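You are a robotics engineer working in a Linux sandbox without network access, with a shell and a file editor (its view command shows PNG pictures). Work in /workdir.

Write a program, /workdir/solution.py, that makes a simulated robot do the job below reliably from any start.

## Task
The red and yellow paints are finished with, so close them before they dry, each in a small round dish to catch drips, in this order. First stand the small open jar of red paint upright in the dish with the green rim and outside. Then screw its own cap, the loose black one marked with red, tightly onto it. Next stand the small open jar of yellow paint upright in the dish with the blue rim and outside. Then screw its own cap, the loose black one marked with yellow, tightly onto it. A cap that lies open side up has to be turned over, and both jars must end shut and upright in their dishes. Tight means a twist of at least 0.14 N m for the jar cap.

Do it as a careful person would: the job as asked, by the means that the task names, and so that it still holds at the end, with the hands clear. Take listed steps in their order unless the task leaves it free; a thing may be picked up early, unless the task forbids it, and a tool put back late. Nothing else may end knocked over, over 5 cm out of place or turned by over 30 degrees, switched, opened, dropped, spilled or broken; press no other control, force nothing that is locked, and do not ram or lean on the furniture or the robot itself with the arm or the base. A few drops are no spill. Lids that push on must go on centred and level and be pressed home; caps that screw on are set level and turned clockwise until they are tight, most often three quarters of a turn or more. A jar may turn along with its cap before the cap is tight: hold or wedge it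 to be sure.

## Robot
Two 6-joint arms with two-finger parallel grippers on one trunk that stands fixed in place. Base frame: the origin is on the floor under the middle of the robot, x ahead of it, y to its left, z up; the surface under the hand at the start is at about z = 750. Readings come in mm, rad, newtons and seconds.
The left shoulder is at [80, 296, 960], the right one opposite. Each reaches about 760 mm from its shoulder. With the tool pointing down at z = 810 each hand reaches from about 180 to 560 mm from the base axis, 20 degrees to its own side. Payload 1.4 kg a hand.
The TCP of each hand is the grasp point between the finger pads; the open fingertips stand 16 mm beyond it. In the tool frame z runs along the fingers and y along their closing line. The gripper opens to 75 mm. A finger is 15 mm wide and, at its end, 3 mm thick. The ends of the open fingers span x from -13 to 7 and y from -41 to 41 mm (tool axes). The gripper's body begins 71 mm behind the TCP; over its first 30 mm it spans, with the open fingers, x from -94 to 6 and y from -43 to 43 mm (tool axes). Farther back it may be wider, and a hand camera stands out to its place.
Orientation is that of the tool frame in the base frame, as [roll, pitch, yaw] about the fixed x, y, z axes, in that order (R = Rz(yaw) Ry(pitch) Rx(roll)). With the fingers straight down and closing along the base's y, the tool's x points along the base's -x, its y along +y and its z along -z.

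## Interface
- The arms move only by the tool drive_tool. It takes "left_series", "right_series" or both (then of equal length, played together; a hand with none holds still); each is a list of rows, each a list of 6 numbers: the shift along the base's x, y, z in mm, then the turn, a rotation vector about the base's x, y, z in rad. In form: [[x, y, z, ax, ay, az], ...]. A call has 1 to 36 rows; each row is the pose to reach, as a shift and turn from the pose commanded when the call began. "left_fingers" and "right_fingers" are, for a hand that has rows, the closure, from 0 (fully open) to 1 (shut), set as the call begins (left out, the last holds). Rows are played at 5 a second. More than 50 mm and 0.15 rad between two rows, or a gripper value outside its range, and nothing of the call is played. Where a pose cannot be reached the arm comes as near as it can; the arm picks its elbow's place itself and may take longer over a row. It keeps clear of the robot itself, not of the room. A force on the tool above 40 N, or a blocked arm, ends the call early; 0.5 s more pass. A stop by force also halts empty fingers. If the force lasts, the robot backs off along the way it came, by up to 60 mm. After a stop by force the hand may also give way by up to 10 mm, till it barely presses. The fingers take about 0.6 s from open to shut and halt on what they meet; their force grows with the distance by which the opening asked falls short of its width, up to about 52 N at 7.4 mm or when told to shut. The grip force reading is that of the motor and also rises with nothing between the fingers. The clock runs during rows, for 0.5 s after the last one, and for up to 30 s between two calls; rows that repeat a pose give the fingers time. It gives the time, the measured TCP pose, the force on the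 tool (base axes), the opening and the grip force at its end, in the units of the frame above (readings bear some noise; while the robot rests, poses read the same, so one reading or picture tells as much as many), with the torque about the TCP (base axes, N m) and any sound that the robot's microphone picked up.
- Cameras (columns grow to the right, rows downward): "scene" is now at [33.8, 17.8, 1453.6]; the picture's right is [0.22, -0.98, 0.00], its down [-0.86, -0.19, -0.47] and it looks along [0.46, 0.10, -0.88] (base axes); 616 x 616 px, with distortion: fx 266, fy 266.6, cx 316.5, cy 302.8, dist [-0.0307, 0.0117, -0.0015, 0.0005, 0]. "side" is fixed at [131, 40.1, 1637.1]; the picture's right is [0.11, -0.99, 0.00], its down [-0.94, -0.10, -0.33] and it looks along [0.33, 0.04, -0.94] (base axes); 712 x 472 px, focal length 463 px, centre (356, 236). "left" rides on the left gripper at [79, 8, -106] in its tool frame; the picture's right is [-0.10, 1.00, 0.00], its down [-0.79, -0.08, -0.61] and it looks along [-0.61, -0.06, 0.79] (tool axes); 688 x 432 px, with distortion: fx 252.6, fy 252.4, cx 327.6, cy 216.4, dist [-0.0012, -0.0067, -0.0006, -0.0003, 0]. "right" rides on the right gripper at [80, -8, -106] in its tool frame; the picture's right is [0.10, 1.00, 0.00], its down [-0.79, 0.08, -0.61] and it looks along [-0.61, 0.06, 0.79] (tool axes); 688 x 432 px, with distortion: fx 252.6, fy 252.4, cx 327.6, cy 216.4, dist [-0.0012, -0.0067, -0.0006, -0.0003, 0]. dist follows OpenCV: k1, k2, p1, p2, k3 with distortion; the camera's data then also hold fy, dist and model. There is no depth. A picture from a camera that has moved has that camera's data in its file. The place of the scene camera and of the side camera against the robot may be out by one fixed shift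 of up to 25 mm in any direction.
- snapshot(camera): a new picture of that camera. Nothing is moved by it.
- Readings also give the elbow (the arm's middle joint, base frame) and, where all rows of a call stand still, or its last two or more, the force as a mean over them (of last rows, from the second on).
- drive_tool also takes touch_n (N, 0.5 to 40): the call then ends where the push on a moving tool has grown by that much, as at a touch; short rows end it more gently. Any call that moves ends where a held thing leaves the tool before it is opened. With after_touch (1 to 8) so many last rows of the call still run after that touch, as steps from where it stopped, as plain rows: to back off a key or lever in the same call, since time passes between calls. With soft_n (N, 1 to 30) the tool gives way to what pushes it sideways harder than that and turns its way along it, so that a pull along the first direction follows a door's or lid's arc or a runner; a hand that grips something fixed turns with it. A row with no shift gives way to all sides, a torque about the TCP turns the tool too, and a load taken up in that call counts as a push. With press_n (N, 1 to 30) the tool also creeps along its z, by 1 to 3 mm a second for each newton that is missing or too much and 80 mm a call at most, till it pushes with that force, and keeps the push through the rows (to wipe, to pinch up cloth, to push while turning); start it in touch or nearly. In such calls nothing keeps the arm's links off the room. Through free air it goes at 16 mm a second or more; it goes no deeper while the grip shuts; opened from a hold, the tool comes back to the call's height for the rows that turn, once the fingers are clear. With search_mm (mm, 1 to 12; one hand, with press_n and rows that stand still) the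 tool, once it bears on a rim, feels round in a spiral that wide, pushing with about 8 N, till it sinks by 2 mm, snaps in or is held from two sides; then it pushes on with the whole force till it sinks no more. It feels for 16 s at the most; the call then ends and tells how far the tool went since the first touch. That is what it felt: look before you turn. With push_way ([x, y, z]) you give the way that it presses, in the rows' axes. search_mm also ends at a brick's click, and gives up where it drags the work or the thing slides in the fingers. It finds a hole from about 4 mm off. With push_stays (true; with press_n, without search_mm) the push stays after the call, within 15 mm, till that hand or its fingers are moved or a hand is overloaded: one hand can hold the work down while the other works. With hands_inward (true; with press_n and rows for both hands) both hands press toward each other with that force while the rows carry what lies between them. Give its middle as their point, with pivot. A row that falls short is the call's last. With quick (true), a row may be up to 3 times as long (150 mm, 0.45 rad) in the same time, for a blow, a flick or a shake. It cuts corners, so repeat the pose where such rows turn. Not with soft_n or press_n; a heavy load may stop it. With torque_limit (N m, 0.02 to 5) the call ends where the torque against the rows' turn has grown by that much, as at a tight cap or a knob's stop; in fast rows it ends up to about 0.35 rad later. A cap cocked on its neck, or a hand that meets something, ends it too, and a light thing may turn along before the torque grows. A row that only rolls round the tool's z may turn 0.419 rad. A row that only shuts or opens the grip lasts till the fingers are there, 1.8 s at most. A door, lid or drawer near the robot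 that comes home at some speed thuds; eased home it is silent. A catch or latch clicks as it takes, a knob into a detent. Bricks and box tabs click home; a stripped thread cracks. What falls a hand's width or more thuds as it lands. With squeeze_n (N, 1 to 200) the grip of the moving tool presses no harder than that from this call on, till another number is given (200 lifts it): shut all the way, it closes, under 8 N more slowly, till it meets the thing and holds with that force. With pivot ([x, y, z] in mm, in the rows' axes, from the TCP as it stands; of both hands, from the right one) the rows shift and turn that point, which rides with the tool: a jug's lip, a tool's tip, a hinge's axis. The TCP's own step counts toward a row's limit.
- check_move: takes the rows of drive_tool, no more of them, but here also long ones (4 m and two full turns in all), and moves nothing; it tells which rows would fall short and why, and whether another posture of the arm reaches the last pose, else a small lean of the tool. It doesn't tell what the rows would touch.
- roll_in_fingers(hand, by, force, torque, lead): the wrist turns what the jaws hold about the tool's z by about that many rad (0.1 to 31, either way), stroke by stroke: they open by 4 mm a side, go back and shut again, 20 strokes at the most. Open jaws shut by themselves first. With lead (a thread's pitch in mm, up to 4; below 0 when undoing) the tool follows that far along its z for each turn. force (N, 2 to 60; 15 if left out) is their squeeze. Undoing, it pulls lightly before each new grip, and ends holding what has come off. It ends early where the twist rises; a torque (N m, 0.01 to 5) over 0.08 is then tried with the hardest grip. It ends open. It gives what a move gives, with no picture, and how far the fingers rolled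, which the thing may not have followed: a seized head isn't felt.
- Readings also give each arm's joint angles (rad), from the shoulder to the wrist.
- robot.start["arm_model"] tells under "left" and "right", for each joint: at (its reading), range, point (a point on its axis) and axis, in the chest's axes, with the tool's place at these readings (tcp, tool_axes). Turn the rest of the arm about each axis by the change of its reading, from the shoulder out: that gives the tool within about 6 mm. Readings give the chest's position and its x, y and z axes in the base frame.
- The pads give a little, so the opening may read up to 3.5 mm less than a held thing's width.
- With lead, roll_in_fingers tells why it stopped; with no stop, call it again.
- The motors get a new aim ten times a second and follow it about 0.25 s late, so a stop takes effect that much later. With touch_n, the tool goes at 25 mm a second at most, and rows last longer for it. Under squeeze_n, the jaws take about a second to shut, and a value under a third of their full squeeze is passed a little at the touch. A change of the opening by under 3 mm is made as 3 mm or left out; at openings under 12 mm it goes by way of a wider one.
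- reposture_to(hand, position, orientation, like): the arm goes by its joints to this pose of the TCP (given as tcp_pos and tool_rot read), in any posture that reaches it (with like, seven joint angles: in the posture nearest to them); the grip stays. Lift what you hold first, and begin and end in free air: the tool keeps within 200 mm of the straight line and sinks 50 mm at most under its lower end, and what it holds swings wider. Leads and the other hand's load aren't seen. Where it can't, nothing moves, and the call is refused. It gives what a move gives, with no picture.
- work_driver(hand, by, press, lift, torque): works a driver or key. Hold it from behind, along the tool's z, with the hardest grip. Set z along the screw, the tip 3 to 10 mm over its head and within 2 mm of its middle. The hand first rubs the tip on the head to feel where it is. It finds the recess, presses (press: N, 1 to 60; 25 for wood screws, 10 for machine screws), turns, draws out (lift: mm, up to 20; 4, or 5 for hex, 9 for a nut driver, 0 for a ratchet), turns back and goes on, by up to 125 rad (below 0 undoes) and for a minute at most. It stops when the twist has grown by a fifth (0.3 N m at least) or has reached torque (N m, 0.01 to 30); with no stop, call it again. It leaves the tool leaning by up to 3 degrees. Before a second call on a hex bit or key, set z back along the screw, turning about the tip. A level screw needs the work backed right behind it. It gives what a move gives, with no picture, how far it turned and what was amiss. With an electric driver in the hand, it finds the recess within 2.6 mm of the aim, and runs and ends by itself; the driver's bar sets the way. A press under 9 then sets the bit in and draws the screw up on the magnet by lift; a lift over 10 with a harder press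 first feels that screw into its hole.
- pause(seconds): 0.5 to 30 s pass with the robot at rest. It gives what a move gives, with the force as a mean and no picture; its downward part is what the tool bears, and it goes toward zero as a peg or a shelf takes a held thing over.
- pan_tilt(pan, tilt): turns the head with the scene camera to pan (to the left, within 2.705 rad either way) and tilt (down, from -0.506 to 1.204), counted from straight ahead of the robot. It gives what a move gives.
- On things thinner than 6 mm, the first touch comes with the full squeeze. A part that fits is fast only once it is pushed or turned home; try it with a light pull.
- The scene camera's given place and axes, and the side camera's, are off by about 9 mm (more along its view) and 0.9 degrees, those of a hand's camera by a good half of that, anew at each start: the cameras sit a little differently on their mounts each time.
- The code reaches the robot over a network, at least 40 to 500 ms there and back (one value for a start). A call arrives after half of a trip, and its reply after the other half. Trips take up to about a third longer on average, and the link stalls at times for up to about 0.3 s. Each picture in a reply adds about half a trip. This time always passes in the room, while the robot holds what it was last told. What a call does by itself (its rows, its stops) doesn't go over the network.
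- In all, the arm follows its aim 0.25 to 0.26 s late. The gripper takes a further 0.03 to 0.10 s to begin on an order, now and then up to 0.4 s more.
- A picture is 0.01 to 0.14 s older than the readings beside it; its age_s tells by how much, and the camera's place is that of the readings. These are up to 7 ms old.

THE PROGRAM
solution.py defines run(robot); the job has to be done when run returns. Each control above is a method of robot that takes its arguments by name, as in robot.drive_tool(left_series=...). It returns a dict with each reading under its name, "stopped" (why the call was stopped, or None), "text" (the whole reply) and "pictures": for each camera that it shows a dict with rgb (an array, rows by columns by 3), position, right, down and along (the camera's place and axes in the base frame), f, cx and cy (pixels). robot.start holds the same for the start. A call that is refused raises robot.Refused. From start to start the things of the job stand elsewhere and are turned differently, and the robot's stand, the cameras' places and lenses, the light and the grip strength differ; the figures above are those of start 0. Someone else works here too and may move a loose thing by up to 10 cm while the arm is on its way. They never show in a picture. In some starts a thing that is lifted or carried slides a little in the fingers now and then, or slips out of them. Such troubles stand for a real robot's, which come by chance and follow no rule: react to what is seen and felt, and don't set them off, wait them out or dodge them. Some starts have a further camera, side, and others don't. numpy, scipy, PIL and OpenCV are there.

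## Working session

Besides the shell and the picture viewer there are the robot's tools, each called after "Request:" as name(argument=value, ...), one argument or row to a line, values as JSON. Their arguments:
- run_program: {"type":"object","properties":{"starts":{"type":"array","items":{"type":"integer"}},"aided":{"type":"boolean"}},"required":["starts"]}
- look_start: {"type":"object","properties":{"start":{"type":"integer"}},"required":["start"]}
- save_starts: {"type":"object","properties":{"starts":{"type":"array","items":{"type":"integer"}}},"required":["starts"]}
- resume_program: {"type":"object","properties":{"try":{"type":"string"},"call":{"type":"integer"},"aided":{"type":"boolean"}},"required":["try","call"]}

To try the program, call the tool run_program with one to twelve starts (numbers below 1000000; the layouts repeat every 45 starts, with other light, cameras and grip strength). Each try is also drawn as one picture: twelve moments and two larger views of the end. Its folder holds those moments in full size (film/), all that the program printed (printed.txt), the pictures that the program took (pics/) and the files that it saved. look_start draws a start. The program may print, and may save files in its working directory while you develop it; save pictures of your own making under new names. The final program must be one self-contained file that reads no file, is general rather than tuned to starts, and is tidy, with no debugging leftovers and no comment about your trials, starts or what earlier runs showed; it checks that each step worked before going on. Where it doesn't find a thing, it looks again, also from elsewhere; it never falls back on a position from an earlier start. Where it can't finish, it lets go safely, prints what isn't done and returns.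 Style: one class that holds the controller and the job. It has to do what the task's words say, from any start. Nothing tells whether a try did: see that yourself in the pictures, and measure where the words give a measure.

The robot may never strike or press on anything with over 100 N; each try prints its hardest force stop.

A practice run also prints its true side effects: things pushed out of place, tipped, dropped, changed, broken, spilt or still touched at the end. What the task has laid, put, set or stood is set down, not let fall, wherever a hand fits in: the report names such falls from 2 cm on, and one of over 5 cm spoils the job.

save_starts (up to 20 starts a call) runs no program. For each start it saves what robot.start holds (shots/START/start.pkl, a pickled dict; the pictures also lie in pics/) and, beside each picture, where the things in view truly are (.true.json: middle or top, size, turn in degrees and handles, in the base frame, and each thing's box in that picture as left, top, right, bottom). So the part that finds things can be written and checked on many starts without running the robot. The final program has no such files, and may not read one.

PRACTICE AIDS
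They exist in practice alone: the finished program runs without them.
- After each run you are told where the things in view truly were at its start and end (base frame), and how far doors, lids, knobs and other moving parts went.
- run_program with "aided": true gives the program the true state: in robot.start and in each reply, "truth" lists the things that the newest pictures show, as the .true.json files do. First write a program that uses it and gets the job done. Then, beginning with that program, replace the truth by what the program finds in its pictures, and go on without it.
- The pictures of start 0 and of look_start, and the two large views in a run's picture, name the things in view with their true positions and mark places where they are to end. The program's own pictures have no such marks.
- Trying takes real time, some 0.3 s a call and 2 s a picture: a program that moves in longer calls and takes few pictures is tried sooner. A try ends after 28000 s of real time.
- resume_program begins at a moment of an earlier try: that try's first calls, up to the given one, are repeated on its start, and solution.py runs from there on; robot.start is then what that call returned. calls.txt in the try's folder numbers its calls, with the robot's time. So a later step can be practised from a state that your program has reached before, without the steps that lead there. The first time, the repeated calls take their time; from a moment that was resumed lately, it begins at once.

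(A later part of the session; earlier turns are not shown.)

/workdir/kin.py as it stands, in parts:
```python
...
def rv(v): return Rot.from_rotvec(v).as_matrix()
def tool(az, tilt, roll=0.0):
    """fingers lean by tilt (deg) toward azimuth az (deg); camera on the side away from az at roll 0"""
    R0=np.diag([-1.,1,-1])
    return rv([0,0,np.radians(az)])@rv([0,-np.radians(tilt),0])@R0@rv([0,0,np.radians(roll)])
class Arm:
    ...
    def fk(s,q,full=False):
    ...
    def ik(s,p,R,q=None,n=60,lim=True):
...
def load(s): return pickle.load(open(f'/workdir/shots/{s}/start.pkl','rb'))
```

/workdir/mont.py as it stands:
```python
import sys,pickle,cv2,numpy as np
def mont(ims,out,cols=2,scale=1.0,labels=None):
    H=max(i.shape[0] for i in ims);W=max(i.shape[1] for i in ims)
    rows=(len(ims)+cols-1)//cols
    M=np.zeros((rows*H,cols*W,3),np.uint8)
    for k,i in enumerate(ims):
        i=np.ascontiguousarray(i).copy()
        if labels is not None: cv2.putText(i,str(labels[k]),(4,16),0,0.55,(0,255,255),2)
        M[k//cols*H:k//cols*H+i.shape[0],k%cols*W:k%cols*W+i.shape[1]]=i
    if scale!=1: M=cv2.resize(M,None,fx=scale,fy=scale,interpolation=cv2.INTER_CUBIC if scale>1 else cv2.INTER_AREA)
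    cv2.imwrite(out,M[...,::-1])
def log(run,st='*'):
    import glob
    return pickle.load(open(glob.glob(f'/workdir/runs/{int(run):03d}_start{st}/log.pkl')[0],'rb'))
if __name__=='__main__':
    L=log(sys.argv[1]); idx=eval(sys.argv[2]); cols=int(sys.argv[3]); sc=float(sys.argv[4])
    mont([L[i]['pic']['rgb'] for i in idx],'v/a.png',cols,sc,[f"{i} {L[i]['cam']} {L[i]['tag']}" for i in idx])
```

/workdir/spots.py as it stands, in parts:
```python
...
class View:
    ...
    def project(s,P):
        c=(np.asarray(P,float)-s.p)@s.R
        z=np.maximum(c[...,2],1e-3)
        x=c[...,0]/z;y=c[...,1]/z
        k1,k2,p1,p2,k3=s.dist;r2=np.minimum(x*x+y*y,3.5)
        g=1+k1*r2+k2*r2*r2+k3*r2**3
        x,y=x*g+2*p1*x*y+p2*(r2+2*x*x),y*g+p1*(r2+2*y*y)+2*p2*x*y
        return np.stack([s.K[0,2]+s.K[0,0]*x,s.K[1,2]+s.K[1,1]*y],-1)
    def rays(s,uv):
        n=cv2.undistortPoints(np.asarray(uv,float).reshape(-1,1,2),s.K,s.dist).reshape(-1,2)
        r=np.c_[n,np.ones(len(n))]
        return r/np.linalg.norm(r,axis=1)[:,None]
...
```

```bash
cd /workdir; python3 - <<'EOF'
from kin import *
np.set_printoptions(precision=1,suppress=True,linewidth=190)
T=pickle.load(open('runs/007_start0/trk.pkl','rb'));A=Arm(load(0),'left')
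for n,t in enumerate(T[7:]):
    st=t['st'];q=np.array(st['left_joint angles'])[A.idx]
    qc,_,_=A.ik(*t['cmd'],q)
    p,R,J,_,_=A.fk(q,True)
    tau=J.T@np.r_[np.array(st['left_contact_force'])/1000,st['left_ft_torque']]
    if n<25 and n%2==0 or n%4==0 or n>71:print(n,t['tag'],st['time'],t['cmd'][0],np.array(st['left_tcp_pos']),(qc-q)*1000,st['left_contact_force'],np.round(tau,2).tolist(),st['stopped'] or '')
print([t['st']['text'] for t in T if t['tag']=='press30'][0][-330:])
EOF
```

```text
0  24.7 [430. 180. 800.] [431.7 178.5 805.4] [-6.1 15.1  0.4 -0.8 -7.2  4.3] [0.6, -0.1, 1.3] [-0.04, -0.54, -0.42, -0.06, 0.03, -0.0] 
2  26.5 [430. 180. 796.] [431.3 179.4 801.8] [-5.1 19.  -3.7 -0.8 -5.2  4.3] [-0.5, -0.4, 1.6] [0.24, -0.5, -0.14, 0.19, -0.08, -0.01] 
4  28.1 [430. 180. 792.] [431.3 179.1 796.9] [-5.1 12.   1.2 -3.6 -5.2  4.3] [-1.6, 0.0, 0.7] [0.23, 0.03, 0.45, 0.44, -0.02, -0.03] 
6  29.8 [430. 180. 788.] [432.2 179.  793.5] [-5.1 13.4  3.5 -5.3 -5.2  4.3] [-1.6, -0.1, 1.7] [0.27, -0.35, 0.25, 0.46, -0.09, -0.02] 
8  31.6 [430. 180. 792.] [431.6 178.9 793.7] [-6.1  6.1 -0.9  4.4 -5.2  4.3] [-1.2, -0.7, -0.1] [0.46, 0.12, 0.28, 0.15, -0.14, -0.01] 
10  33.2 [430. 180. 796.] [429.5 179.8 794.3] [-5.1 -1.  -5.6  6.2 -5.2  4.3] [-1.3, 0.3, -1.0] [0.07, 0.57, 0.63, 0.26, 0.02, -0.02] 
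12  34.9 [430. 180. 800.] [427.1 180.7 794.9] [-3.1 -8.1 -8.4  6.1 -5.2  4.2] [-3.2, 0.1, -1.3] [0.35, 0.98, 1.31, 0.67, -0.13, 0.01] 
14  36.5 [430. 180. 804.] [426.4 181.3 796.8] [ -3.1 -14.7  -8.9   5.2  -5.2   4.3] [-0.5, -0.2, -0.9] [0.1, 0.35, 0.26, 0.01, -0.04, 0.04] 
16  38.1 [430. 180. 808.] [425.9 181.  799.5] [ -5.1 -15.4 -12.4   9.3  -5.2   4.3] [-1.1, 0.3, -1.7] [0.04, 0.78, 0.68, 0.17, 0.03, -0.02] 
18  39.7 [430. 180. 812.] [426.2 181.1 804. ] [ -3.1 -14.8 -11.1   7.5  -5.2   4.3] [-0.1, -0.6, -1.2] [0.25, 0.43, 0.19, -0.07, -0.08, 0.01] 
20  41.5 [430. 180. 808.] [426.8 180.6 803.9] [-5.1 -8.5 -5.3 -1.6 -5.1  4.2] [5.5, -1.6, -0.6] [-0.01, -0.63, -1.82, -1.35, 0.08, -0.03] 
22  43.1 [430. 180. 804.] [429.9 180.4 802.9] [-3.1 -1.7  0.1  0.2 -5.2  4.3] [1.9, -1.4, 0.3] [0.28, -0.46, -0.83, -0.53, -0.11, 0.06] 
24  44.8 [430. 180. 800.] [431.3 179.8 802.4] [-3.1  5.   5.4 -2.8 -5.1  4.3] [0.1, 0.2, 0.6] [-0.08, -0.19, -0.09, 0.05, 0.04, -0.02] 
28  48.3 [422. 180. 800.] [421.6 182.  796. ] [  0.5 -14.2   5.7  -1.8  -5.2   9.8] [5.7, -2.0, -1.3] [0.11, -0.5, -1.89, -1.49, -0.0, -0.02] 
32  51.7 [422. 180. 800.] [420.  182.3 797.6] [ 0.5 -1.3 -8.4  3.2 -5.2  5.8] [-2.4, 1.3, -1.0] [-0.19, 0.78, 1.11, 0.58, 0.14, -0.04] 
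36  55.0 [430. 180. 800.] [429.4 180.2 801.2] [ -3.1  12.  -13.5   9.1  -5.2   0.3] [-4.3, 0.9, -0.1] [0.18, 0.68, 1.49, 1.0, -0.03, -0.01] 
40  58.3 [438. 180. 800.] [437.2 178.9 802.9] [ -4.4  15.  -12.5   6.   -5.2  -3.1] [-6.2, 2.1, -0.2] [-0.1, 1.07, 2.25, 1.54, 0.07, 0.02] 
44  61.7 [438. 180. 800.] [438.9 178.9 800.6] [-4.4 -1.9  6.3 -4.8 -5.2 -3.1] [2.9, -2.1, 1.3] [0.38, -1.01, -1.39, -0.74, -0.21, 0.13] 
48  65.0 [430. 180. 800.] [428.8 180.9 795.2] [ -1.1 -15.    3.5  -0.9  -5.2   2.2] [8.3, -1.5, -2.1] [-0.43, -0.54, -2.49, -2.03, 0.21, 0.0] 
52  68.4 [430. 172. 800.] [428.4 176.1 796.6] [ 4.5 -4.2 -8.5  4.4 -5.2  8.8] [0.5, 1.3, 0.0] [-0.47, 0.02, 0.01, 0.02, 0.27, -0.13] 
56  71.9 [430. 172. 800.] [430.  172.8 798.3] [-1.5 -4.1 -1.6  2.3 -5.2  0.8] [0.2, 0.0, -1.1] [-0.07, 0.34, 0.09, -0.14, 0.08, 0.04] 
60  75.1 [430. 180. 800.] [428.  179.2 795.4] [ -6.1 -11.1  -1.4   2.1  -5.1  -6.8] [4.9, -2.1, -0.5] [0.17, -0.7, -1.78, -1.3, -0.07, 0.06] 
64  78.4 [430. 188. 800.] [427.7 188.3 795.5] [ -2.8 -10.3  -2.6   0.5  -5.1  -1.5] [5.2, -2.1, -1.0] [0.15, -0.51, -1.75, -1.34, -0.06, 0.09] 
68  81.8 [430. 188. 800.] [428.  189.7 795.7] [ 0.2 -9.3 -2.6  0.5 -5.2  3.5] [1.4, -0.5, -1.2] [0.07, 0.2, -0.3, -0.4, 0.02, -0.03] 
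72  85.1 [430. 180. 800.] [427.7 182.9 796.6] [  1.9  -2.1 -13.5   7.2  -5.2   7.2] [-6.2, 2.9, -0.5] [-0.25, 1.32, 2.5, 1.63, 0.19, -0.17] 
73 pause 90.8 [430. 180. 800.] [428.  182.8 797. ] [  1.9  -1.  -12.5   7.2  -5.2   7.2] [-2.5, 2.1, -1.4] [-0.46, 0.96, 1.27, 0.62, 0.23, -0.09] 
74  91.8 [430. 180. 750.] [428.1 183.3 796.9] [   1.9   96.9   31.  -134.3   -7.2    9.3] [0.2, 0.5, -0.4] [-0.24, 0.14, 0.05, -0.03, 0.11, 0.01] stopped in row 2 (left hand): the force on the tool changed by as much as was asked; the commanded pose now lies on the row's line, as far along as the tool got
75 touch 91.8 [430. 180. 750.] [428.1 183.3 796.9] [   1.9   96.9   31.  -134.3   -7.2    9.3] [0.2, 0.5, -0.4] [-0.24, 0.14, 0.05, -0.03, 0.11, 0.01] stopped in row 2 (left hand): the force on the tool changed by as much as was asked; the commanded pose now lies on the row's line, as far along as the tool got
76 still 93.2 [430. 180. 750.] [428.1 183.3 796.9] [   1.9   96.9   31.  -134.3   -5.2    9.3] [-0.2, -0.3, 0.6] [0.14, -0.23, -0.1, 0.02, -0.08, 0.0] 
77 press10 95.4 [430. 180. 750.] [430.8 182.2 768.7] [  1.9  44.9   1.9 -41.2  -5.2   7.3] [2.3, -1.1, 0.4] [0.17, -0.55, -0.93, -0.51, -0.06, -0.0] 
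78 press30 97.8 [430. 180. 750.] [430.5 182.6 765.5] [  8.9  32.9  10.9 -45.2  13.8  16.3] [-5.2, 4.1, 21.7] [-0.93, -7.04, -1.68, 2.21, -0.43, -0.11] 
79 still 99.2 [430. 180. 750.] [430.6 182.6 765.5] [  8.9  32.9  10.9 -45.2  13.8  18.3] [-6.3, 4.2, 21.3] [-0.81, -6.66, -1.2, 2.47, -0.42, -0.12] 
80 up40 100.8 [430. 180. 750.] [431.1 182.5 766.8] [ 10.9  33.9  11.9 -48.2  13.8  18.3] [2.5, 1.1, 3.3] [-0.67, -1.62, -1.34, -0.36, 0.05, -0.1] 
81  102.0 [430. 180. 800.] [423.6 182.  784.5] [ -5.1 -21.9 -31.6  34.2 -12.2  -4.7] [-1.9, 0.7, -1.8] [-0.0, 0.94, 0.97, 0.33, -0.04, -0.04] 
82  104.1 [430. 180. 750.] [428.1 180.7 777.4] [ -5.1  65.9   1.9 -67.3 -10.2  -4.7] [1.0, -0.5, 0.0] [0.1, -0.23, -0.43, -0.29, -0.01, -0.03] stopped in row 8 (left hand): the force on the tool changed by as much as was asked; the commanded pose now lies on the row's line, as far along as the tool got
83 touch 104.1 [430. 180. 750.] [428.1 180.7 777.4] [ -5.1  65.9   1.9 -67.3 -10.2  -4.7] [1.0, -0.5, 0.0] [0.1, -0.23, -0.43, -0.29, -0.01, -0.03] stopped in row 8 (left hand): the force on the tool changed by as much as was asked; the commanded pose now lies on the row's line, as far along as the tool got
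84 still 105.5 [430. 180. 750.] [428.1 180.7 777.4] [ -5.1  65.9   1.9 -67.3 -10.2  -4.7] [1.7, -0.8, -0.9] [0.13, -0.01, -0.52, -0.49, -0.05, -0.02] 
85 press10 107.7 [430. 180. 750.] [432.3 179.4 766.9] [ -3.1  46.9  -5.1 -20.2 -10.2  -4.7] [-1.8, 0.8, 7.1] [-0.08, -2.34, -0.61, 0.67, -0.17, -0.02] 
86 press30 110.1 [430. 180. 750.] [432.5 179.1 765.3] [  3.9  32.9  10.9 -32.2  15.8   5.3] [-5.6, 4.9, 24.5] [-1.17, -8.07, -2.06, 2.36, -0.46, -0.13] 
87 still 111.5 [430. 180. 750.] [432.5 179.1 765.3] [  5.9  32.9  10.9 -32.2  15.8   5.3] [-5.5, 4.4, 24.7] [-0.96, -8.17, -2.16, 2.33, -0.54, -0.15] 
88 up40 113.1 [430. 180. 750.] [432.9 179.1 766.5] [  5.9  33.9  10.9 -36.2  15.8   7.3] [4.4, -0.3, 7.9] [-0.38, -3.76, -2.97, -0.7, -0.27, -0.05] 
89  114.3 [430. 180. 800.] [425.4 184.4 775.9] [ -1.1 -44.  -31.6  51.1 -21.2  -4.7] [0.7, 0.8, -1.3] [-0.35, 0.35, 0.03, -0.2, 0.11, -0.06] 
90  117.9 [250. 400. 980.] [245.3 400.7 961.7] [-10.3  17.9 -89.   78.7 -29.2 -13.4] [1.7, -0.2, -2.3] [0.18, 0.37, 0.03, -0.52, -0.14, 0.04] 
ght_gripper_force: 0.0
right_joint angles: [-0.405, -0.068, 0.0, 1.888, 1.316, 1.576, -0.405]
right_elbow: [62.0, -301.2, 1223.0]
left joints allow a turn about the tool's z of: [2.269, -1.92]
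chest position: [-0.5, -0.2, 960.1]
chest axes: [[1.0, 0.0, 0.0003], [0.0, 1.0, 0.0], [-0.0003, 0.0, 1.0]]
head pan, tilt: [0.002, 1.049]
```

```bash
cd /workdir; python3 - <<'EOF'
from ba import *
from mont import *
U,M=pickle.load(open('ba10.pkl','rb'));L=log(5,10)
byt={(e['cam'],e['st']['time']):e for e in L}
V=[]
for w in U[2:]:
    v=View(byt[(w['cam'],w['st']['time'])]['pic']);v.p=w['p'];v.R=w['R'];V.append(v)
def patch(v,c,z,half,s=6):
    a=np.arange(half,-half,-1/s);X,Y=np.meshgrid(c[0]+a,c[1]+a,indexing='ij')
    uv=v.project(np.dstack([X,Y,np.full_like(X,z)])).astype(np.float32)
    im=cv2.remap(v.rgb,uv[...,0],uv[...,1],cv2.INTER_CUBIC)
    return (255*(im/255.)**0.75).astype(np.uint8)
ims=[]
for c,z,half,s in(((537,-72),786,25,6),((603,-71),786,25,6),((517,58),762,25,6),((611,58),762,25,6),((400,-113),780,50,3)):
    P=np.array([*c,z]);cand=[]
    for v in V:
        u=v.project(P)
        if 30<u[0]<660 and 25<u[1]<185 or 285<u[0]<375 and 25<u[1]<300: cand.append((np.linalg.norm(v.p-P)**2/(v.p[2]-z),v))
    cand.sort(key=lambda t:t[0])
    for _,v in (cand*6)[:6]:
        im=patch(v,c,z,half,s).copy()
        for k in range(-half,half+1,5):
            for m in range(-half,half+1,5):
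                if k%10==0 and m%10==0: cv2.circle(im,((half+k)*s,(half+m)*s),1,(0,255,255),-1)
        ims.append(im)
mont(ims,'v/a.png',6)
EOF
```

```text
(no output)
```

View /workdir/v/a.png

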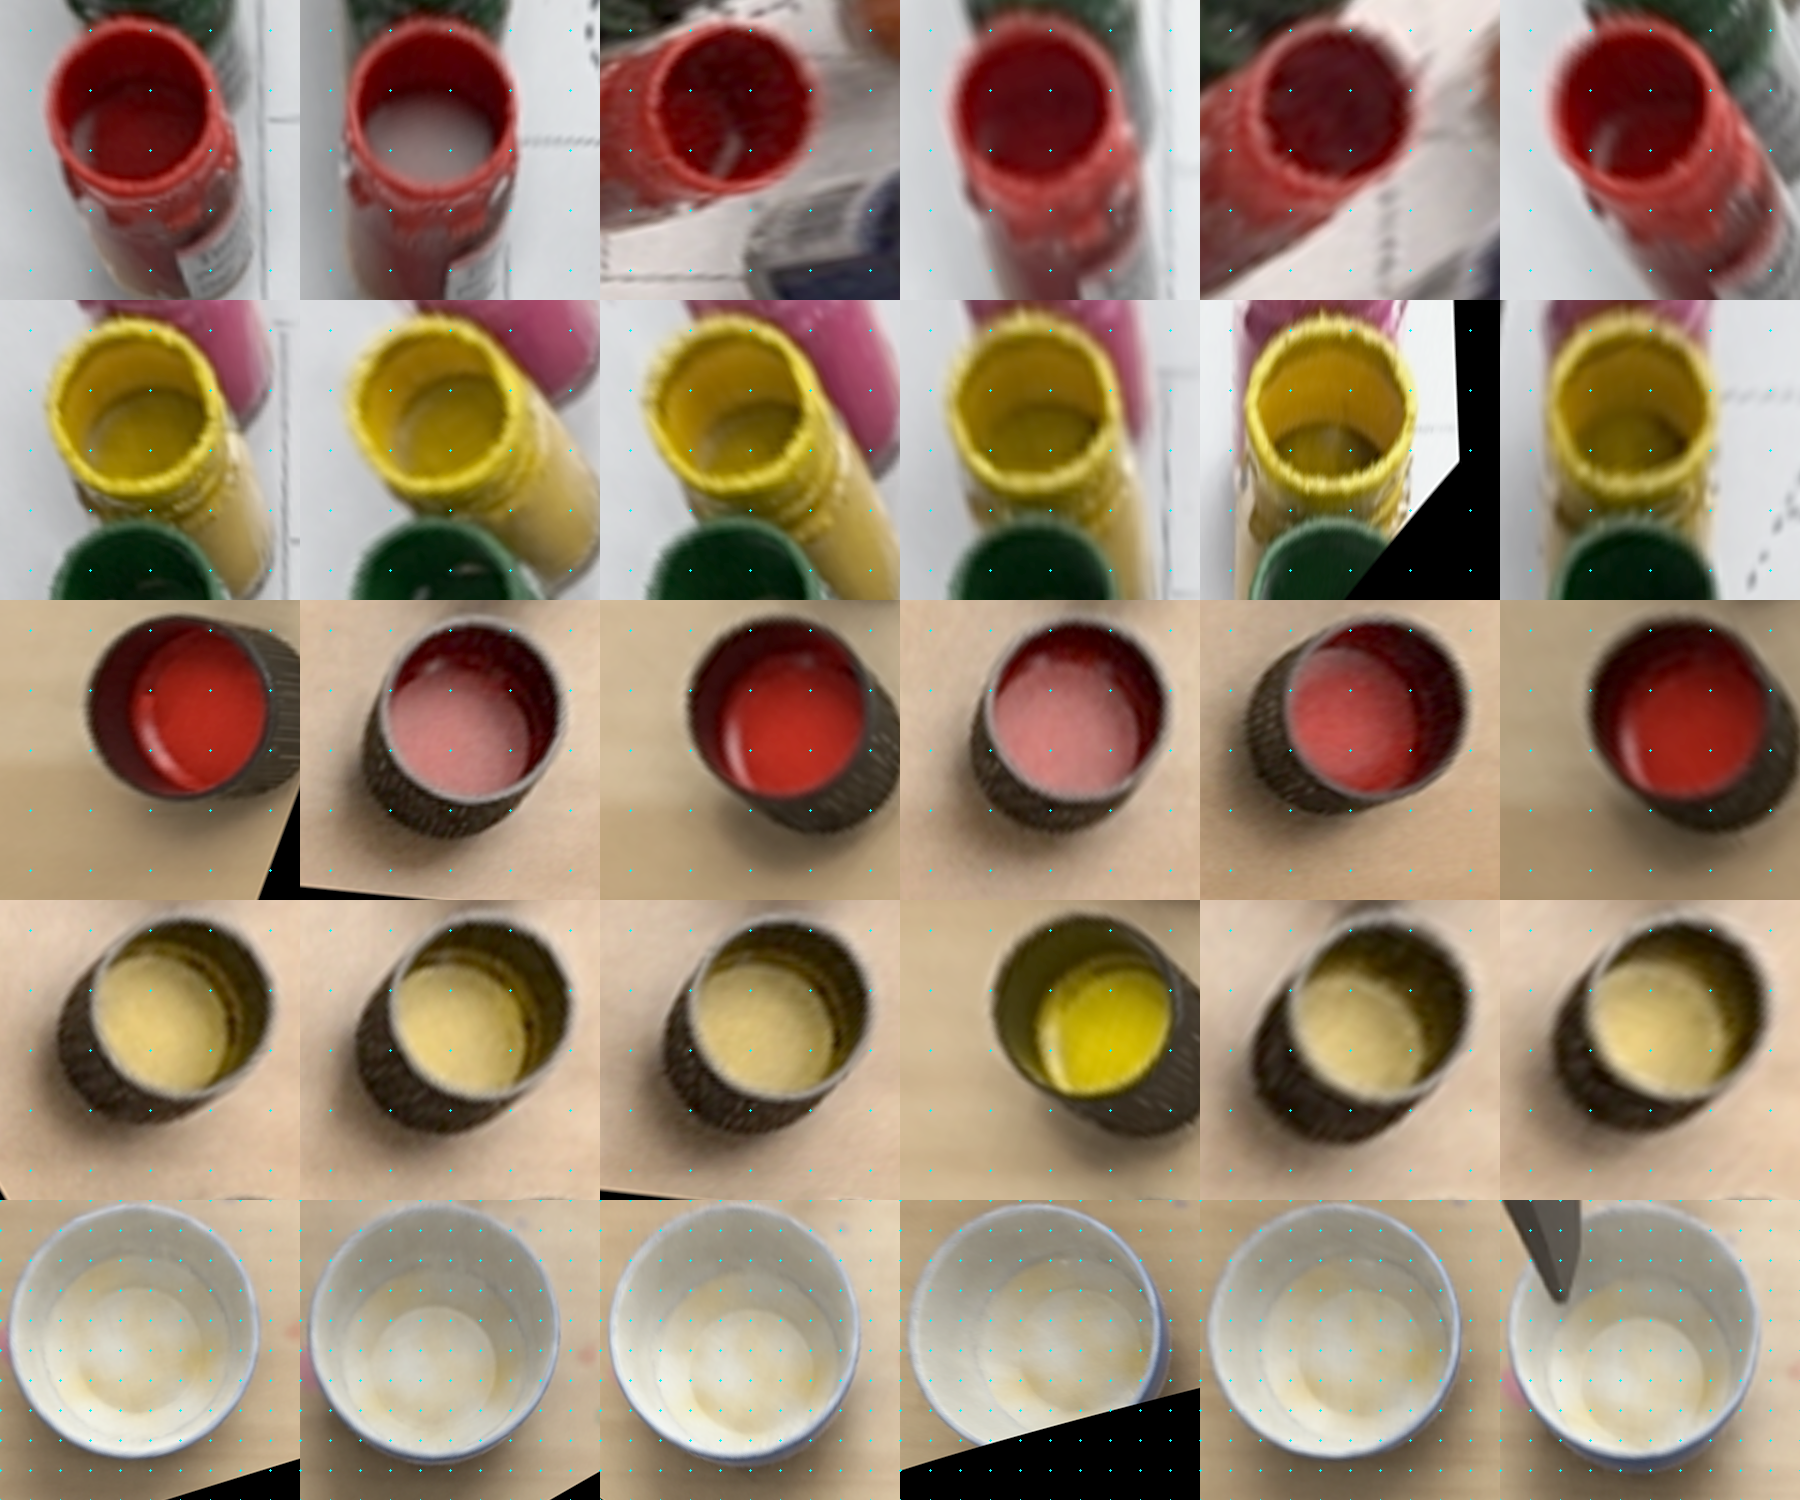

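```bash
cd /workdir; cat > tips.py <<'EOF'
from ba import *
def finger_mark(gray,guess):
    u,v=np.round(guess).astype(int)
    g=cv2.GaussianBlur(gray[v-30:v+35,u-32:u+33].astype(np.float32),(0,0),0.7)
    dark=g<0.5*(np.percentile(g,3)+np.median(g[:20]))
    lab,_=ndimage.label(dark)
    if not lab[-1].any(): return None
    m=lab==np.bincount(lab[-1][lab[-1]>0]).argmax()
    slope=np.gradient(g,axis=1);rows=[]
    for r in np.nonzero(m.any(1))[0]:
        cols=np.nonzero(m[r])[0]
        if 6<=len(cols)<=15 and cols[0]>3 and cols[-1]<g.shape[1]-4:
            ed=[]
            for c,sg in((cols[0]-2,-1),(cols[-1]-1,1)):
                k=c+np.argmax(sg*slope[r,c:c+4]);a,b,c2=sg*slope[r,k-1:k+2]
                ed.append(k+0.5*(a-c2)/min(a-2*b+c2,-1e-6))
            rows.append([ed[1]-ed[0],np.mean(ed),r])
    if len(rows)<6: return None
    w,c,r=np.array(rows).T
    f=np.polyfit(r,w,1)
    if not 0.5<f[0]<1.2 or np.std(w-np.polyval(f,r))>0.5: return None
    row=(10-f[1])/f[0]
    return np.array([np.polyval(np.polyfit(r,c,1),row)+u-32,row+v-30])
def toolview(pic,st,h):
    v=View(pic);p=np.array(st[h+'_tcp_pos']);R=Rot.from_euler('xyz',st[h+'_tool_rot']).as_matrix()
    v.p=(v.p-p)@R;v.R=R.T@v.R;return v
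def tri(v,gray):
    uv=[finger_mark(gray,v.project([2,sg*38.5,10])) for sg in(1,-1)]
    if any(u is None for u in uv): return None
    d=v.rays(uv)@v.R.T
    # F+ - F- = (0,2fy,0)
    s=np.linalg.lstsq(np.c_[d[0],-d[1]],[0,2*38.5,0],rcond=None)[0]
    return v.p+(d[0]*s[0]+d[1]*s[1])/2,d[0]*s[0]-d[1]*s[1]
if __name__=='__main__':
  for h in('left','right'):
    A=[]
    for s in range(20):
        d=load(s);v=toolview(d['pictures'][h],d,h);r=tri(v,v.rgb.mean(2))
        if r: A.append(r[0])
    A=np.array(A);print(h,v.p,len(A),A.mean(0),np.median(A,0),A.std(0))
  for st in(0,10):
    L=log(5,st)
    for h in('left','right'):
        E=[e for e in L if e['cam']==h];v=toolview(E[0]['pic'],E[0]['st'],h)
        print(st,h,[tri(v,np.percentile([e['pic']['rgb'].mean(2) for e in E[k:k+5]],70,axis=0))[0] for k in(0,5,10,15)])
EOF
python3 tips.py
cat > ho.py <<'EOF'
from kin import *
np.set_printoptions(precision=2,suppress=True,linewidth=170)
d=load(0);G=Arm(d,'left');T=Arm(d,'right')
def pts(w,sg):
    P=[[7,s*(w/2+2),16] for s in(1,-1)]+[[x,s*max(45,w/2+28),z] for x in(7,-90) for s in(1,-1) for z in(-45,-75)]+[[100,8*sg,-110],[84,8*sg,-126],[84,8*sg,-94],[84,8*sg+14,-110],[84,8*sg-14,-110]]
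    P+=[[-44+30*np.cos(a),30*np.sin(a),-180] for a in np.arange(0,6.28,0.8)]
    return np.array(P,float)
def frame(u,y,a):
    # tool whose closing line is y and that holds a thing with axis u (pointing to the hand) at lean a
    z0=-u;x0=np.cross(y,z0);R=np.c_[x0,y,z0]
    return R@rv([0,-np.radians(a),0])
print(frame(np.array([0,0,1.]),np.array([0,1.,0]),30)-tool(0,30))
for a in(25,35,45):
  res=[]
  for c in([400,0,850.],):
    for psi in range(30,151,15):
      for e in range(0,61,15):
        u=np.array([np.cos(np.radians(e))*np.cos(np.radians(psi)),np.cos(np.radians(e))*np.sin(np.radians(psi)),-np.sin(np.radians(e))])
        h=np.cross(u,[0,0,1.]);h/=np.linalg.norm(h)
        for rho in range(-90,91,30):
            y=rv(u*np.radians(rho))@h*-1
            RG=frame(u,y,a);q,er,m=G.ik(np.array(c),RG,n=30)
            if er>1 or m<0.1: continue
            for s in(1,-1):
                RT=frame(-u,s*np.cross(u,y),0);q2,er2,m2=T.ik(np.array(c),RT,n=30)
                if er2>1 or m2<0.1: continue
                low=min((pts(32,1)@RG.T)[:,2].min(),(pts(50,-1)@RT.T)[:,2].min())
                res.append((min(m,m2),low,psi,e,rho,s,RG[2,0],RG[2,2],RT[2,0],q,q2))
  res.sort(key=lambda r:-(min(r[0],0.4)*100+r[1]))
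  print(a,len(res))
  for r in res[:6]: print(np.array(r[:9]),r[9],r[10])
EOF
time python3 ho.py
```

```text
left [  79.33    8.3  -106.78] 16 [6.74 1.32 8.54] [6.19 1.59 7.82] [4.56 3.33 4.33]
right [  79.2    -7.16 -106.74] 20 [6.31 1.12 8.73] [7.02 0.24 9.05] [4.47 3.52 4.15]
0 left [array([8.92, 3.7 , 3.67]), array([8.93, 3.7 , 3.62]), array([8.95, 3.7 , 3.72]), array([8.92, 3.7 , 3.69])]
0 right [array([ 2.12,  6.19, 11.35]), array([ 2.14,  6.21, 11.31]), array([ 2.08,  6.18, 11.35]), array([ 2.12,  6.19, 11.24])]
10 left [array([-1.52,  2.75, 13.1 ]), array([-1.5 ,  2.75, 13.  ]), array([-1.51,  2.74, 13.  ]), array([-1.54,  2.74, 13.14])]
10 right [array([5.56, 1.39, 9.45]), array([5.47, 1.34, 9.71]), array([5.59, 1.42, 9.34]), array([5.56, 1.39, 9.45])]
[[0. 0. 0.]
 [0. 0. 0.]
 [0. 0. 0.]]
25 0
35 6
[  0.28 -69.18  75.    15.     0.     1.     0.94  -0.34   0.  ] [0.34 0.89 1.77 0.29 0.36 1.78] [ 0.37  0.74  2.23 -0.98  0.68  1.23]
[  0.26 -69.18  60.    15.     0.     1.     0.94  -0.34  -0.  ] [0.34 1.2  1.13 1.27 0.39 1.08] [ 0.44  0.71  2.4  -1.23  0.98  1.39]
[  0.25 -69.18  75.    15.     0.    -1.     0.94  -0.34   0.  ] [0.34 0.89 1.77 0.29 0.36 1.78] [ 0.55  0.67  2.52 -1.27  0.84 -1.81]
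[  0.12 -69.18  60.    15.     0.    -1.     0.94  -0.34   0.  ] [0.34 1.2  1.13 1.27 0.39 1.08] [ 0.69  0.69  2.58 -1.42  1.23 -1.67]
[  0.26 -84.71  60.    15.   -30.     1.     0.83  -0.27  -0.48] [0.33 0.93 1.75 0.08 0.29 1.44] [ 0.46  0.62  2.41 -1.15  1.01  0.88]
[  0.21 -84.71  45.    15.   -30.     1.     0.83  -0.27  -0.48] [0.35 1.28 0.99 1.33 0.3  0.57] [ 0.57  0.6   2.52 -1.28  1.36  0.99]
45 17
[  0.32 -55.44  75.    15.     0.     1.     0.87  -0.5    0.  ] [0.35 0.82 1.75 0.43 0.53 1.74] [ 0.37  0.74  2.23 -0.98  0.68  1.23]
[  0.3  -55.44  60.    15.     0.     1.     0.87  -0.5   -0.  ] [0.35 1.07 1.25 1.11 0.55 1.24] [ 0.44  0.71  2.4  -1.23  0.98  1.39]
[  0.25 -55.44  75.    15.     0.    -1.     0.87  -0.5    0.  ] [0.35 0.82 1.75 0.43 0.53 1.74] [ 0.55  0.67  2.52 -1.27  0.84 -1.81]
[  0.38 -73.06  60.    15.   -30.     1.     0.77  -0.41  -0.48] [0.34 0.81 1.86 0.02 0.47 1.51] [ 0.46  0.62  2.41 -1.15  1.01  0.88]
[  0.12 -55.44  60.    15.     0.    -1.     0.87  -0.5    0.  ] [0.35 1.07 1.25 1.11 0.55 1.24] [ 0.69  0.69  2.58 -1.42  1.23 -1.67]
[  0.25 -73.06  45.    15.   -30.     1.     0.77  -0.41  -0.48] [0.35 1.04 1.35 0.84 0.42 0.92] [ 0.57  0.6   2.52 -1.28  1.36  0.99]
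real	0m5.526s
user	0m5.698s
sys	0m0.020s
```

```bash
cd /workdir; python3 - <<'EOF'
src=open('ho.py').read().split("print(frame")[0]
exec(src)
for a in(30,40,45):
  res=[]
  for c in [[x,y,z] for x in(360,420,480) for y in(-60,0,60) for z in(840.,880)]:
    for psi in (60,75,90,105):
      for e in (10,20,30):
        u=np.array([np.cos(np.radians(e))*np.cos(np.radians(psi)),np.cos(np.radians(e))*np.sin(np.radians(psi)),-np.sin(np.radians(e))])
        h=np.cross(u,[0,0,1.]);h/=np.linalg.norm(h)
        for rho in (-30,0,30):
            y=rv(u*np.radians(rho))@h*-1
            RG=frame(u,y,a);q,er,m=G.ik(np.array(c),RG,[0.35,0.9,1.7,0.4,0.5,1.6],n=25)
            if er>1 or m<0.1: continue
            for s in(1,):
                RT=frame(-u,s*np.cross(u,y),0);q2,er2,m2=T.ik(np.array(c),RT,[0.37,0.7,2.2,-0.9,0.7,1.2],n=25)
                if er2>1 or m2<0.1: continue
                q3,er3,m3=T.ik(np.array(c)-50*u,RT,q2,n=25)
                low=min((pts(32,1)@RG.T)[:,2].min(),(pts(50,-1)@RT.T)[:,2].min())
                res.append((min(m,m2,m3),low,*c,psi,e,rho,q,q2))
  res.sort(key=lambda r:-(min(r[0],0.4)*200+r[1]*0.5-r[4]*0.2))
  print(a,len(res))
  for r in res[:8]: print(np.array(r[:8]),r[8],r[9])
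EOF
```

```text
30 75
[  0.33 -69.18 480.    60.   840.    75.    10.     0.  ] [0.16 1.23 1.08 1.11 0.36 1.28] [ 0.43  1.03  1.74 -0.93  0.71  1.36]
[  0.32 -69.18 420.    60.   840.    75.    10.     0.  ] [0.18 1.01 1.56 0.79 0.36 1.34] [ 0.49  0.93  2.02 -1.13  0.76  1.39]
[  0.32 -69.18 420.     0.   840.    75.    10.     0.  ] [0.32 0.97 1.64 0.37 0.35 1.74] [ 0.35  0.89  2.14 -1.16  0.63  1.33]
[  0.31 -69.18 480.     0.   840.    75.    10.     0.  ] [0.28 1.18 1.18 0.73 0.35 1.63] [ 0.3   0.98  1.86 -0.95  0.59  1.3 ]
[  0.33 -69.18 480.    60.   880.    75.    10.     0.  ] [0.16 1.14 1.09 1.19 0.36 1.28] [ 0.43  0.91  1.78 -0.84  0.71  1.36]
[  0.32 -69.18 420.    60.   880.    75.    10.     0.  ] [0.18 0.91 1.56 0.89 0.36 1.34] [ 0.49  0.79  2.06 -1.03  0.76  1.39]
[  0.32 -69.18 420.     0.   880.    75.    10.     0.  ] [0.32 0.87 1.64 0.47 0.35 1.74] [ 0.35  0.74  2.17 -1.04  0.63  1.33]
[  0.31 -69.18 480.     0.   880.    75.    10.     0.  ] [0.28 1.09 1.19 0.81 0.35 1.63] [ 0.3   0.85  1.89 -0.85  0.59  1.3 ]
40 138
[  0.43 -55.44 480.     0.   840.    75.    10.     0.  ] [0.29 1.11 1.18 0.79 0.52 1.63] [ 0.3   0.98  1.86 -0.95  0.59  1.3 ]
[  0.5  -55.44 480.    60.   840.    75.    10.     0.  ] [0.17 1.12 1.17 1.01 0.53 1.39] [ 0.43  1.03  1.74 -0.93  0.71  1.36]
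[  0.48 -55.44 420.    60.   880.    75.    10.     0.  ] [0.19 0.81 1.6  0.84 0.53 1.44] [ 0.49  0.79  2.06 -1.03  0.76  1.39]
[  0.43 -55.44 480.     0.   880.    75.    10.     0.  ] [0.29 1.03 1.17 0.89 0.52 1.63] [ 0.3   0.85  1.89 -0.85  0.59  1.3 ]
[  0.43 -55.44 480.    60.   880.    75.    10.     0.  ] [0.17 1.04 1.16 1.1  0.53 1.39] [ 0.43  0.91  1.78 -0.84  0.71  1.36]
[  0.36 -55.44 420.    60.   840.    75.    10.     0.  ] [0.19 0.91 1.61 0.74 0.53 1.44] [ 0.49  0.93  2.02 -1.13  0.76  1.39]
[  0.41 -72.32 420.    60.   840.    75.    10.   -30.  ] [ 0.19  0.76  2.07 -0.24  0.51  1.62] [ 0.5   0.85  2.05 -1.09  0.78  0.87]
[  0.46 -72.32 480.    60.   840.    75.    10.   -30.  ] [ 0.17  0.89  1.74 -0.02  0.5   1.58] [ 0.44  0.96  1.78 -0.9   0.72  0.84]
45 168
[  0.42 -47.91 480.     0.   840.    75.    10.     0.  ] [0.3  1.08 1.18 0.82 0.61 1.64] [ 0.3   0.98  1.86 -0.95  0.59  1.3 ]
[  0.55 -47.91 480.    60.   840.    75.    10.     0.  ] [0.18 1.08 1.2  0.99 0.62 1.43] [ 0.43  1.03  1.74 -0.93  0.71  1.36]
[  0.41 -62.55 420.   -60.   840.    60.    20.     0.  ] [0.45 1.27 0.93 1.1  0.44 1.39] [ 0.25  0.66  2.39 -0.99  0.84  1.24]
[  0.4  -62.55 360.    60.   840.    75.    20.     0.  ] [0.22 0.79 1.95 0.5  0.44 1.47] [ 0.58  0.71  2.25 -0.94  0.89  1.27]
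[  0.41 -62.55 420.    60.   840.    75.    20.     0.  ] [0.19 0.96 1.59 0.76 0.44 1.39] [ 0.5   0.8   2.   -0.75  0.82  1.23]
[  0.4  -62.55 480.     0.   840.    75.    20.     0.  ] [0.29 1.15 1.18 0.76 0.44 1.63] [ 0.32  0.86  1.82 -0.53  0.66  1.09]
[  0.41 -62.55 480.    60.   840.    75.    20.     0.  ] [0.16 1.17 1.13 1.05 0.45 1.34] [ 0.44  0.93  1.71 -0.55  0.77  1.19]
[  0.48 -47.91 420.    60.   880.    75.    10.     0.  ] [0.21 0.77 1.61 0.84 0.61 1.47] [ 0.49  0.79  2.06 -1.03  0.76  1.39]
```

```bash
cd /workdir; python3 - <<'EOF'
from ba import *
from mont import *
def lab(rgb): 
    l=np.log(rgb.astype(np.float32)+8);return np.stack([l[...,0]-l[...,1],l[...,1]-l[...,2],l.mean(-1)],-1)
def samp(v,F,P):
    uv=v.project(P).astype(np.float32)[None]
    return cv2.remap(F,uv[...,0],uv[...,1],cv2.INTER_LINEAR)[0]
an=np.arange(0,6.28,0.3)
def ring(c,r,z): return np.c_[c[0]+r*np.cos(an),c[1]+r*np.sin(an),np.full(len(an),z)]
U,M=pickle.load(open('ba10.pkl','rb'));L=log(5,10)
byt={(e['cam'],e['st']['time']):e for e in L}
T=dict(redrim=((545,-69),13,786),redin=((545,-69),7,786),yelrim=((610,-69),13,786),yelin=((610,-69),7,786),greenrim=((577,-69),13,786),pinkrim=((644,-68),13,786),redcap=((524,52),6,755),yelcap=((618,52),6,755),paper=((560,-200),20,750),bdishin=((407,-108),34,780),bdishrim=((407,-108),41.5,780))
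out={k:[] for k in T};W=[]
for w in U:
    v=View(byt[(w['cam'],w['st']['time'])]['pic']);v.p=w['p'];v.R=w['R'];F=lab(v.rgb)
    X,Y=np.meshgrid(np.arange(250,800,10.),np.arange(-400,400,10.));s=samp(v,F,np.c_[X.ravel(),Y.ravel(),np.full(X.size,750)]);s=s[s[:,2]>4.4]
    s=s[s[:,0]+s[:,1]>np.percentile(s[:,0]+s[:,1],30)];wood=np.median(s,0);W.append(wood)
    for k,(c,r,z) in T.items():
        u=v.project([*c,z])
        if w['cam'] in('scene','side') or 30<u[0]<660 and 25<u[1]<185 or 285<u[0]<375 and 25<u[1]<300: out[k].append(np.median(samp(v,F,ring(c,r,z)),0)-wood)
print(np.percentile(W,[5,50,95],axis=0))
for k,o in out.items(): o=np.array(o);print(k,len(o),'scene',o[0],*np.percentile(o,[5,50,95],axis=0))
for s in range(20):
    d=load(s);r=[]
    for c in('scene','left','right'):
        v=View(d['pictures'][c]);F=lab(v.rgb);s_=samp(v,F,np.c_[X.ravel(),Y.ravel(),np.full(X.size,750)]);s_=s_[s_[:,2]>4.4];k=s_[:,0]+s_[:,1]
        wood=np.median(s_[k>np.percentile(k,40)],0);pap=np.median(s_[(k<np.percentile(k,10))],0);r+=[wood,(pap-wood)[:2]]
    if s%2==0:print(s,*r)
EOF
```

```text
[[0.15 0.25 4.9 ]
 [0.18 0.28 5.06]
 [0.21 0.3  5.23]]
redrim 22 scene [ 0.35 -0.24 -0.44] [ 0.36 -0.24 -0.96] [ 0.68 -0.22 -0.71] [ 0.95 -0.18 -0.44]
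redin 22 scene [ 0.36 -0.25 -0.66] [ 0.64 -0.5  -2.12] [ 1.41 -0.36 -1.95] [ 1.73 -0.25 -1.44]
yelrim 23 scene [-0.05  0.25 -0.28] [-0.05  0.26 -0.36] [-0.01  0.59 -0.28] [ 0.03  1.17 -0.07]
yelin 23 scene [ 0.08  0.52 -0.77] [ 0.08  0.54 -1.26] [ 0.18  1.63 -1.14] [ 0.22  1.87 -0.79]
greenrim 20 scene [-0.2  -0.13 -0.88] [-0.61 -0.15 -1.04] [-0.38 -0.03 -0.85] [-0.2   0.13 -0.6 ]
pinkrim 21 scene [ 0.31 -0.48 -0.18] [ 0.29 -0.69 -0.26] [ 0.42 -0.57 -0.12] [ 0.57 -0.43  0.04]
redcap 27 scene [ 0.98 -0.14 -0.75] [ 0.35 -0.23 -1.43] [ 0.88 -0.12 -0.96] [ 1.48  0.06 -0.27]
yelcap 29 scene [-0.02  1.   -0.47] [-0.05  0.23 -1.43] [-0.01  0.97 -0.75] [ 0.02  2.33 -0.07]
paper 19 scene [-0.18 -0.26  0.37] [-0.18 -0.3  -0.48] [-0.17 -0.28  0.51] [-0.15 -0.24  0.6 ]
bdishin 25 scene [-0.11 -0.14 -0.02] [-0.12 -0.17 -0.27] [-0.11 -0.15 -0.02] [-0.09 -0.11  0.07]
bdishrim 25 scene [-0.1  -0.19  0.09] [-0.17 -0.31 -0.04] [-0.15 -0.27  0.11] [-0.1  -0.18  0.19]
0 [0.15 0.22 5.22] [-0.15 -0.23] [0.18 0.23 5.15] [-0.14 -0.22] [0.15 0.23 5.24] [-0.15 -0.23]
2 [0.16 0.22 5.04] [-0.17 -0.26] [0.12 0.21 5.12] [-0.15 -0.21] [0.14 0.25 5.04] [-0.17 -0.28]
4 [0.12 0.2  5.31] [-0.17 -0.23] [0.14 0.22 5.16] [-0.15 -0.22] [0.16 0.25 5.04] [-0.17 -0.27]
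6 [0.11 0.18 5.14] [-0.16 -0.23] [0.13 0.22 5.2 ] [-0.14 -0.22] [0.17 0.25 5.06] [-0.17 -0.27]
8 [0.15 0.24 5.29] [-0.15 -0.24] [0.18 0.26 5.18] [-0.18 -0.26] [0.16 0.29 4.97] [-0.18 -0.3 ]
10 [0.17 0.25 5.27] [-0.17 -0.25] [0.21 0.29 5.11] [-0.16 -0.26] [0.16 0.29 5.01] [-0.18 -0.3 ]
12 [0.11 0.18 5.16] [-0.15 -0.22] [0.15 0.22 5.15] [-0.15 -0.21] [0.19 0.26 5.01] [-0.18 -0.27]
14 [0.13 0.17 5.11] [-0.15 -0.22] [0.13 0.19 5.29] [-0.15 -0.21] [0.14 0.23 5.01] [-0.17 -0.27]
16 [0.16 0.19 5.13] [-0.16 -0.22] [0.16 0.22 5.12] [-0.16 -0.22] [0.17 0.23 5.1 ] [-0.18 -0.27]
18 [0.19 0.22 5.2 ] [-0.19 -0.21] [0.14 0.21 5.17] [-0.17 -0.24] [0.22 0.27 5.01] [-0.21 -0.27]
```

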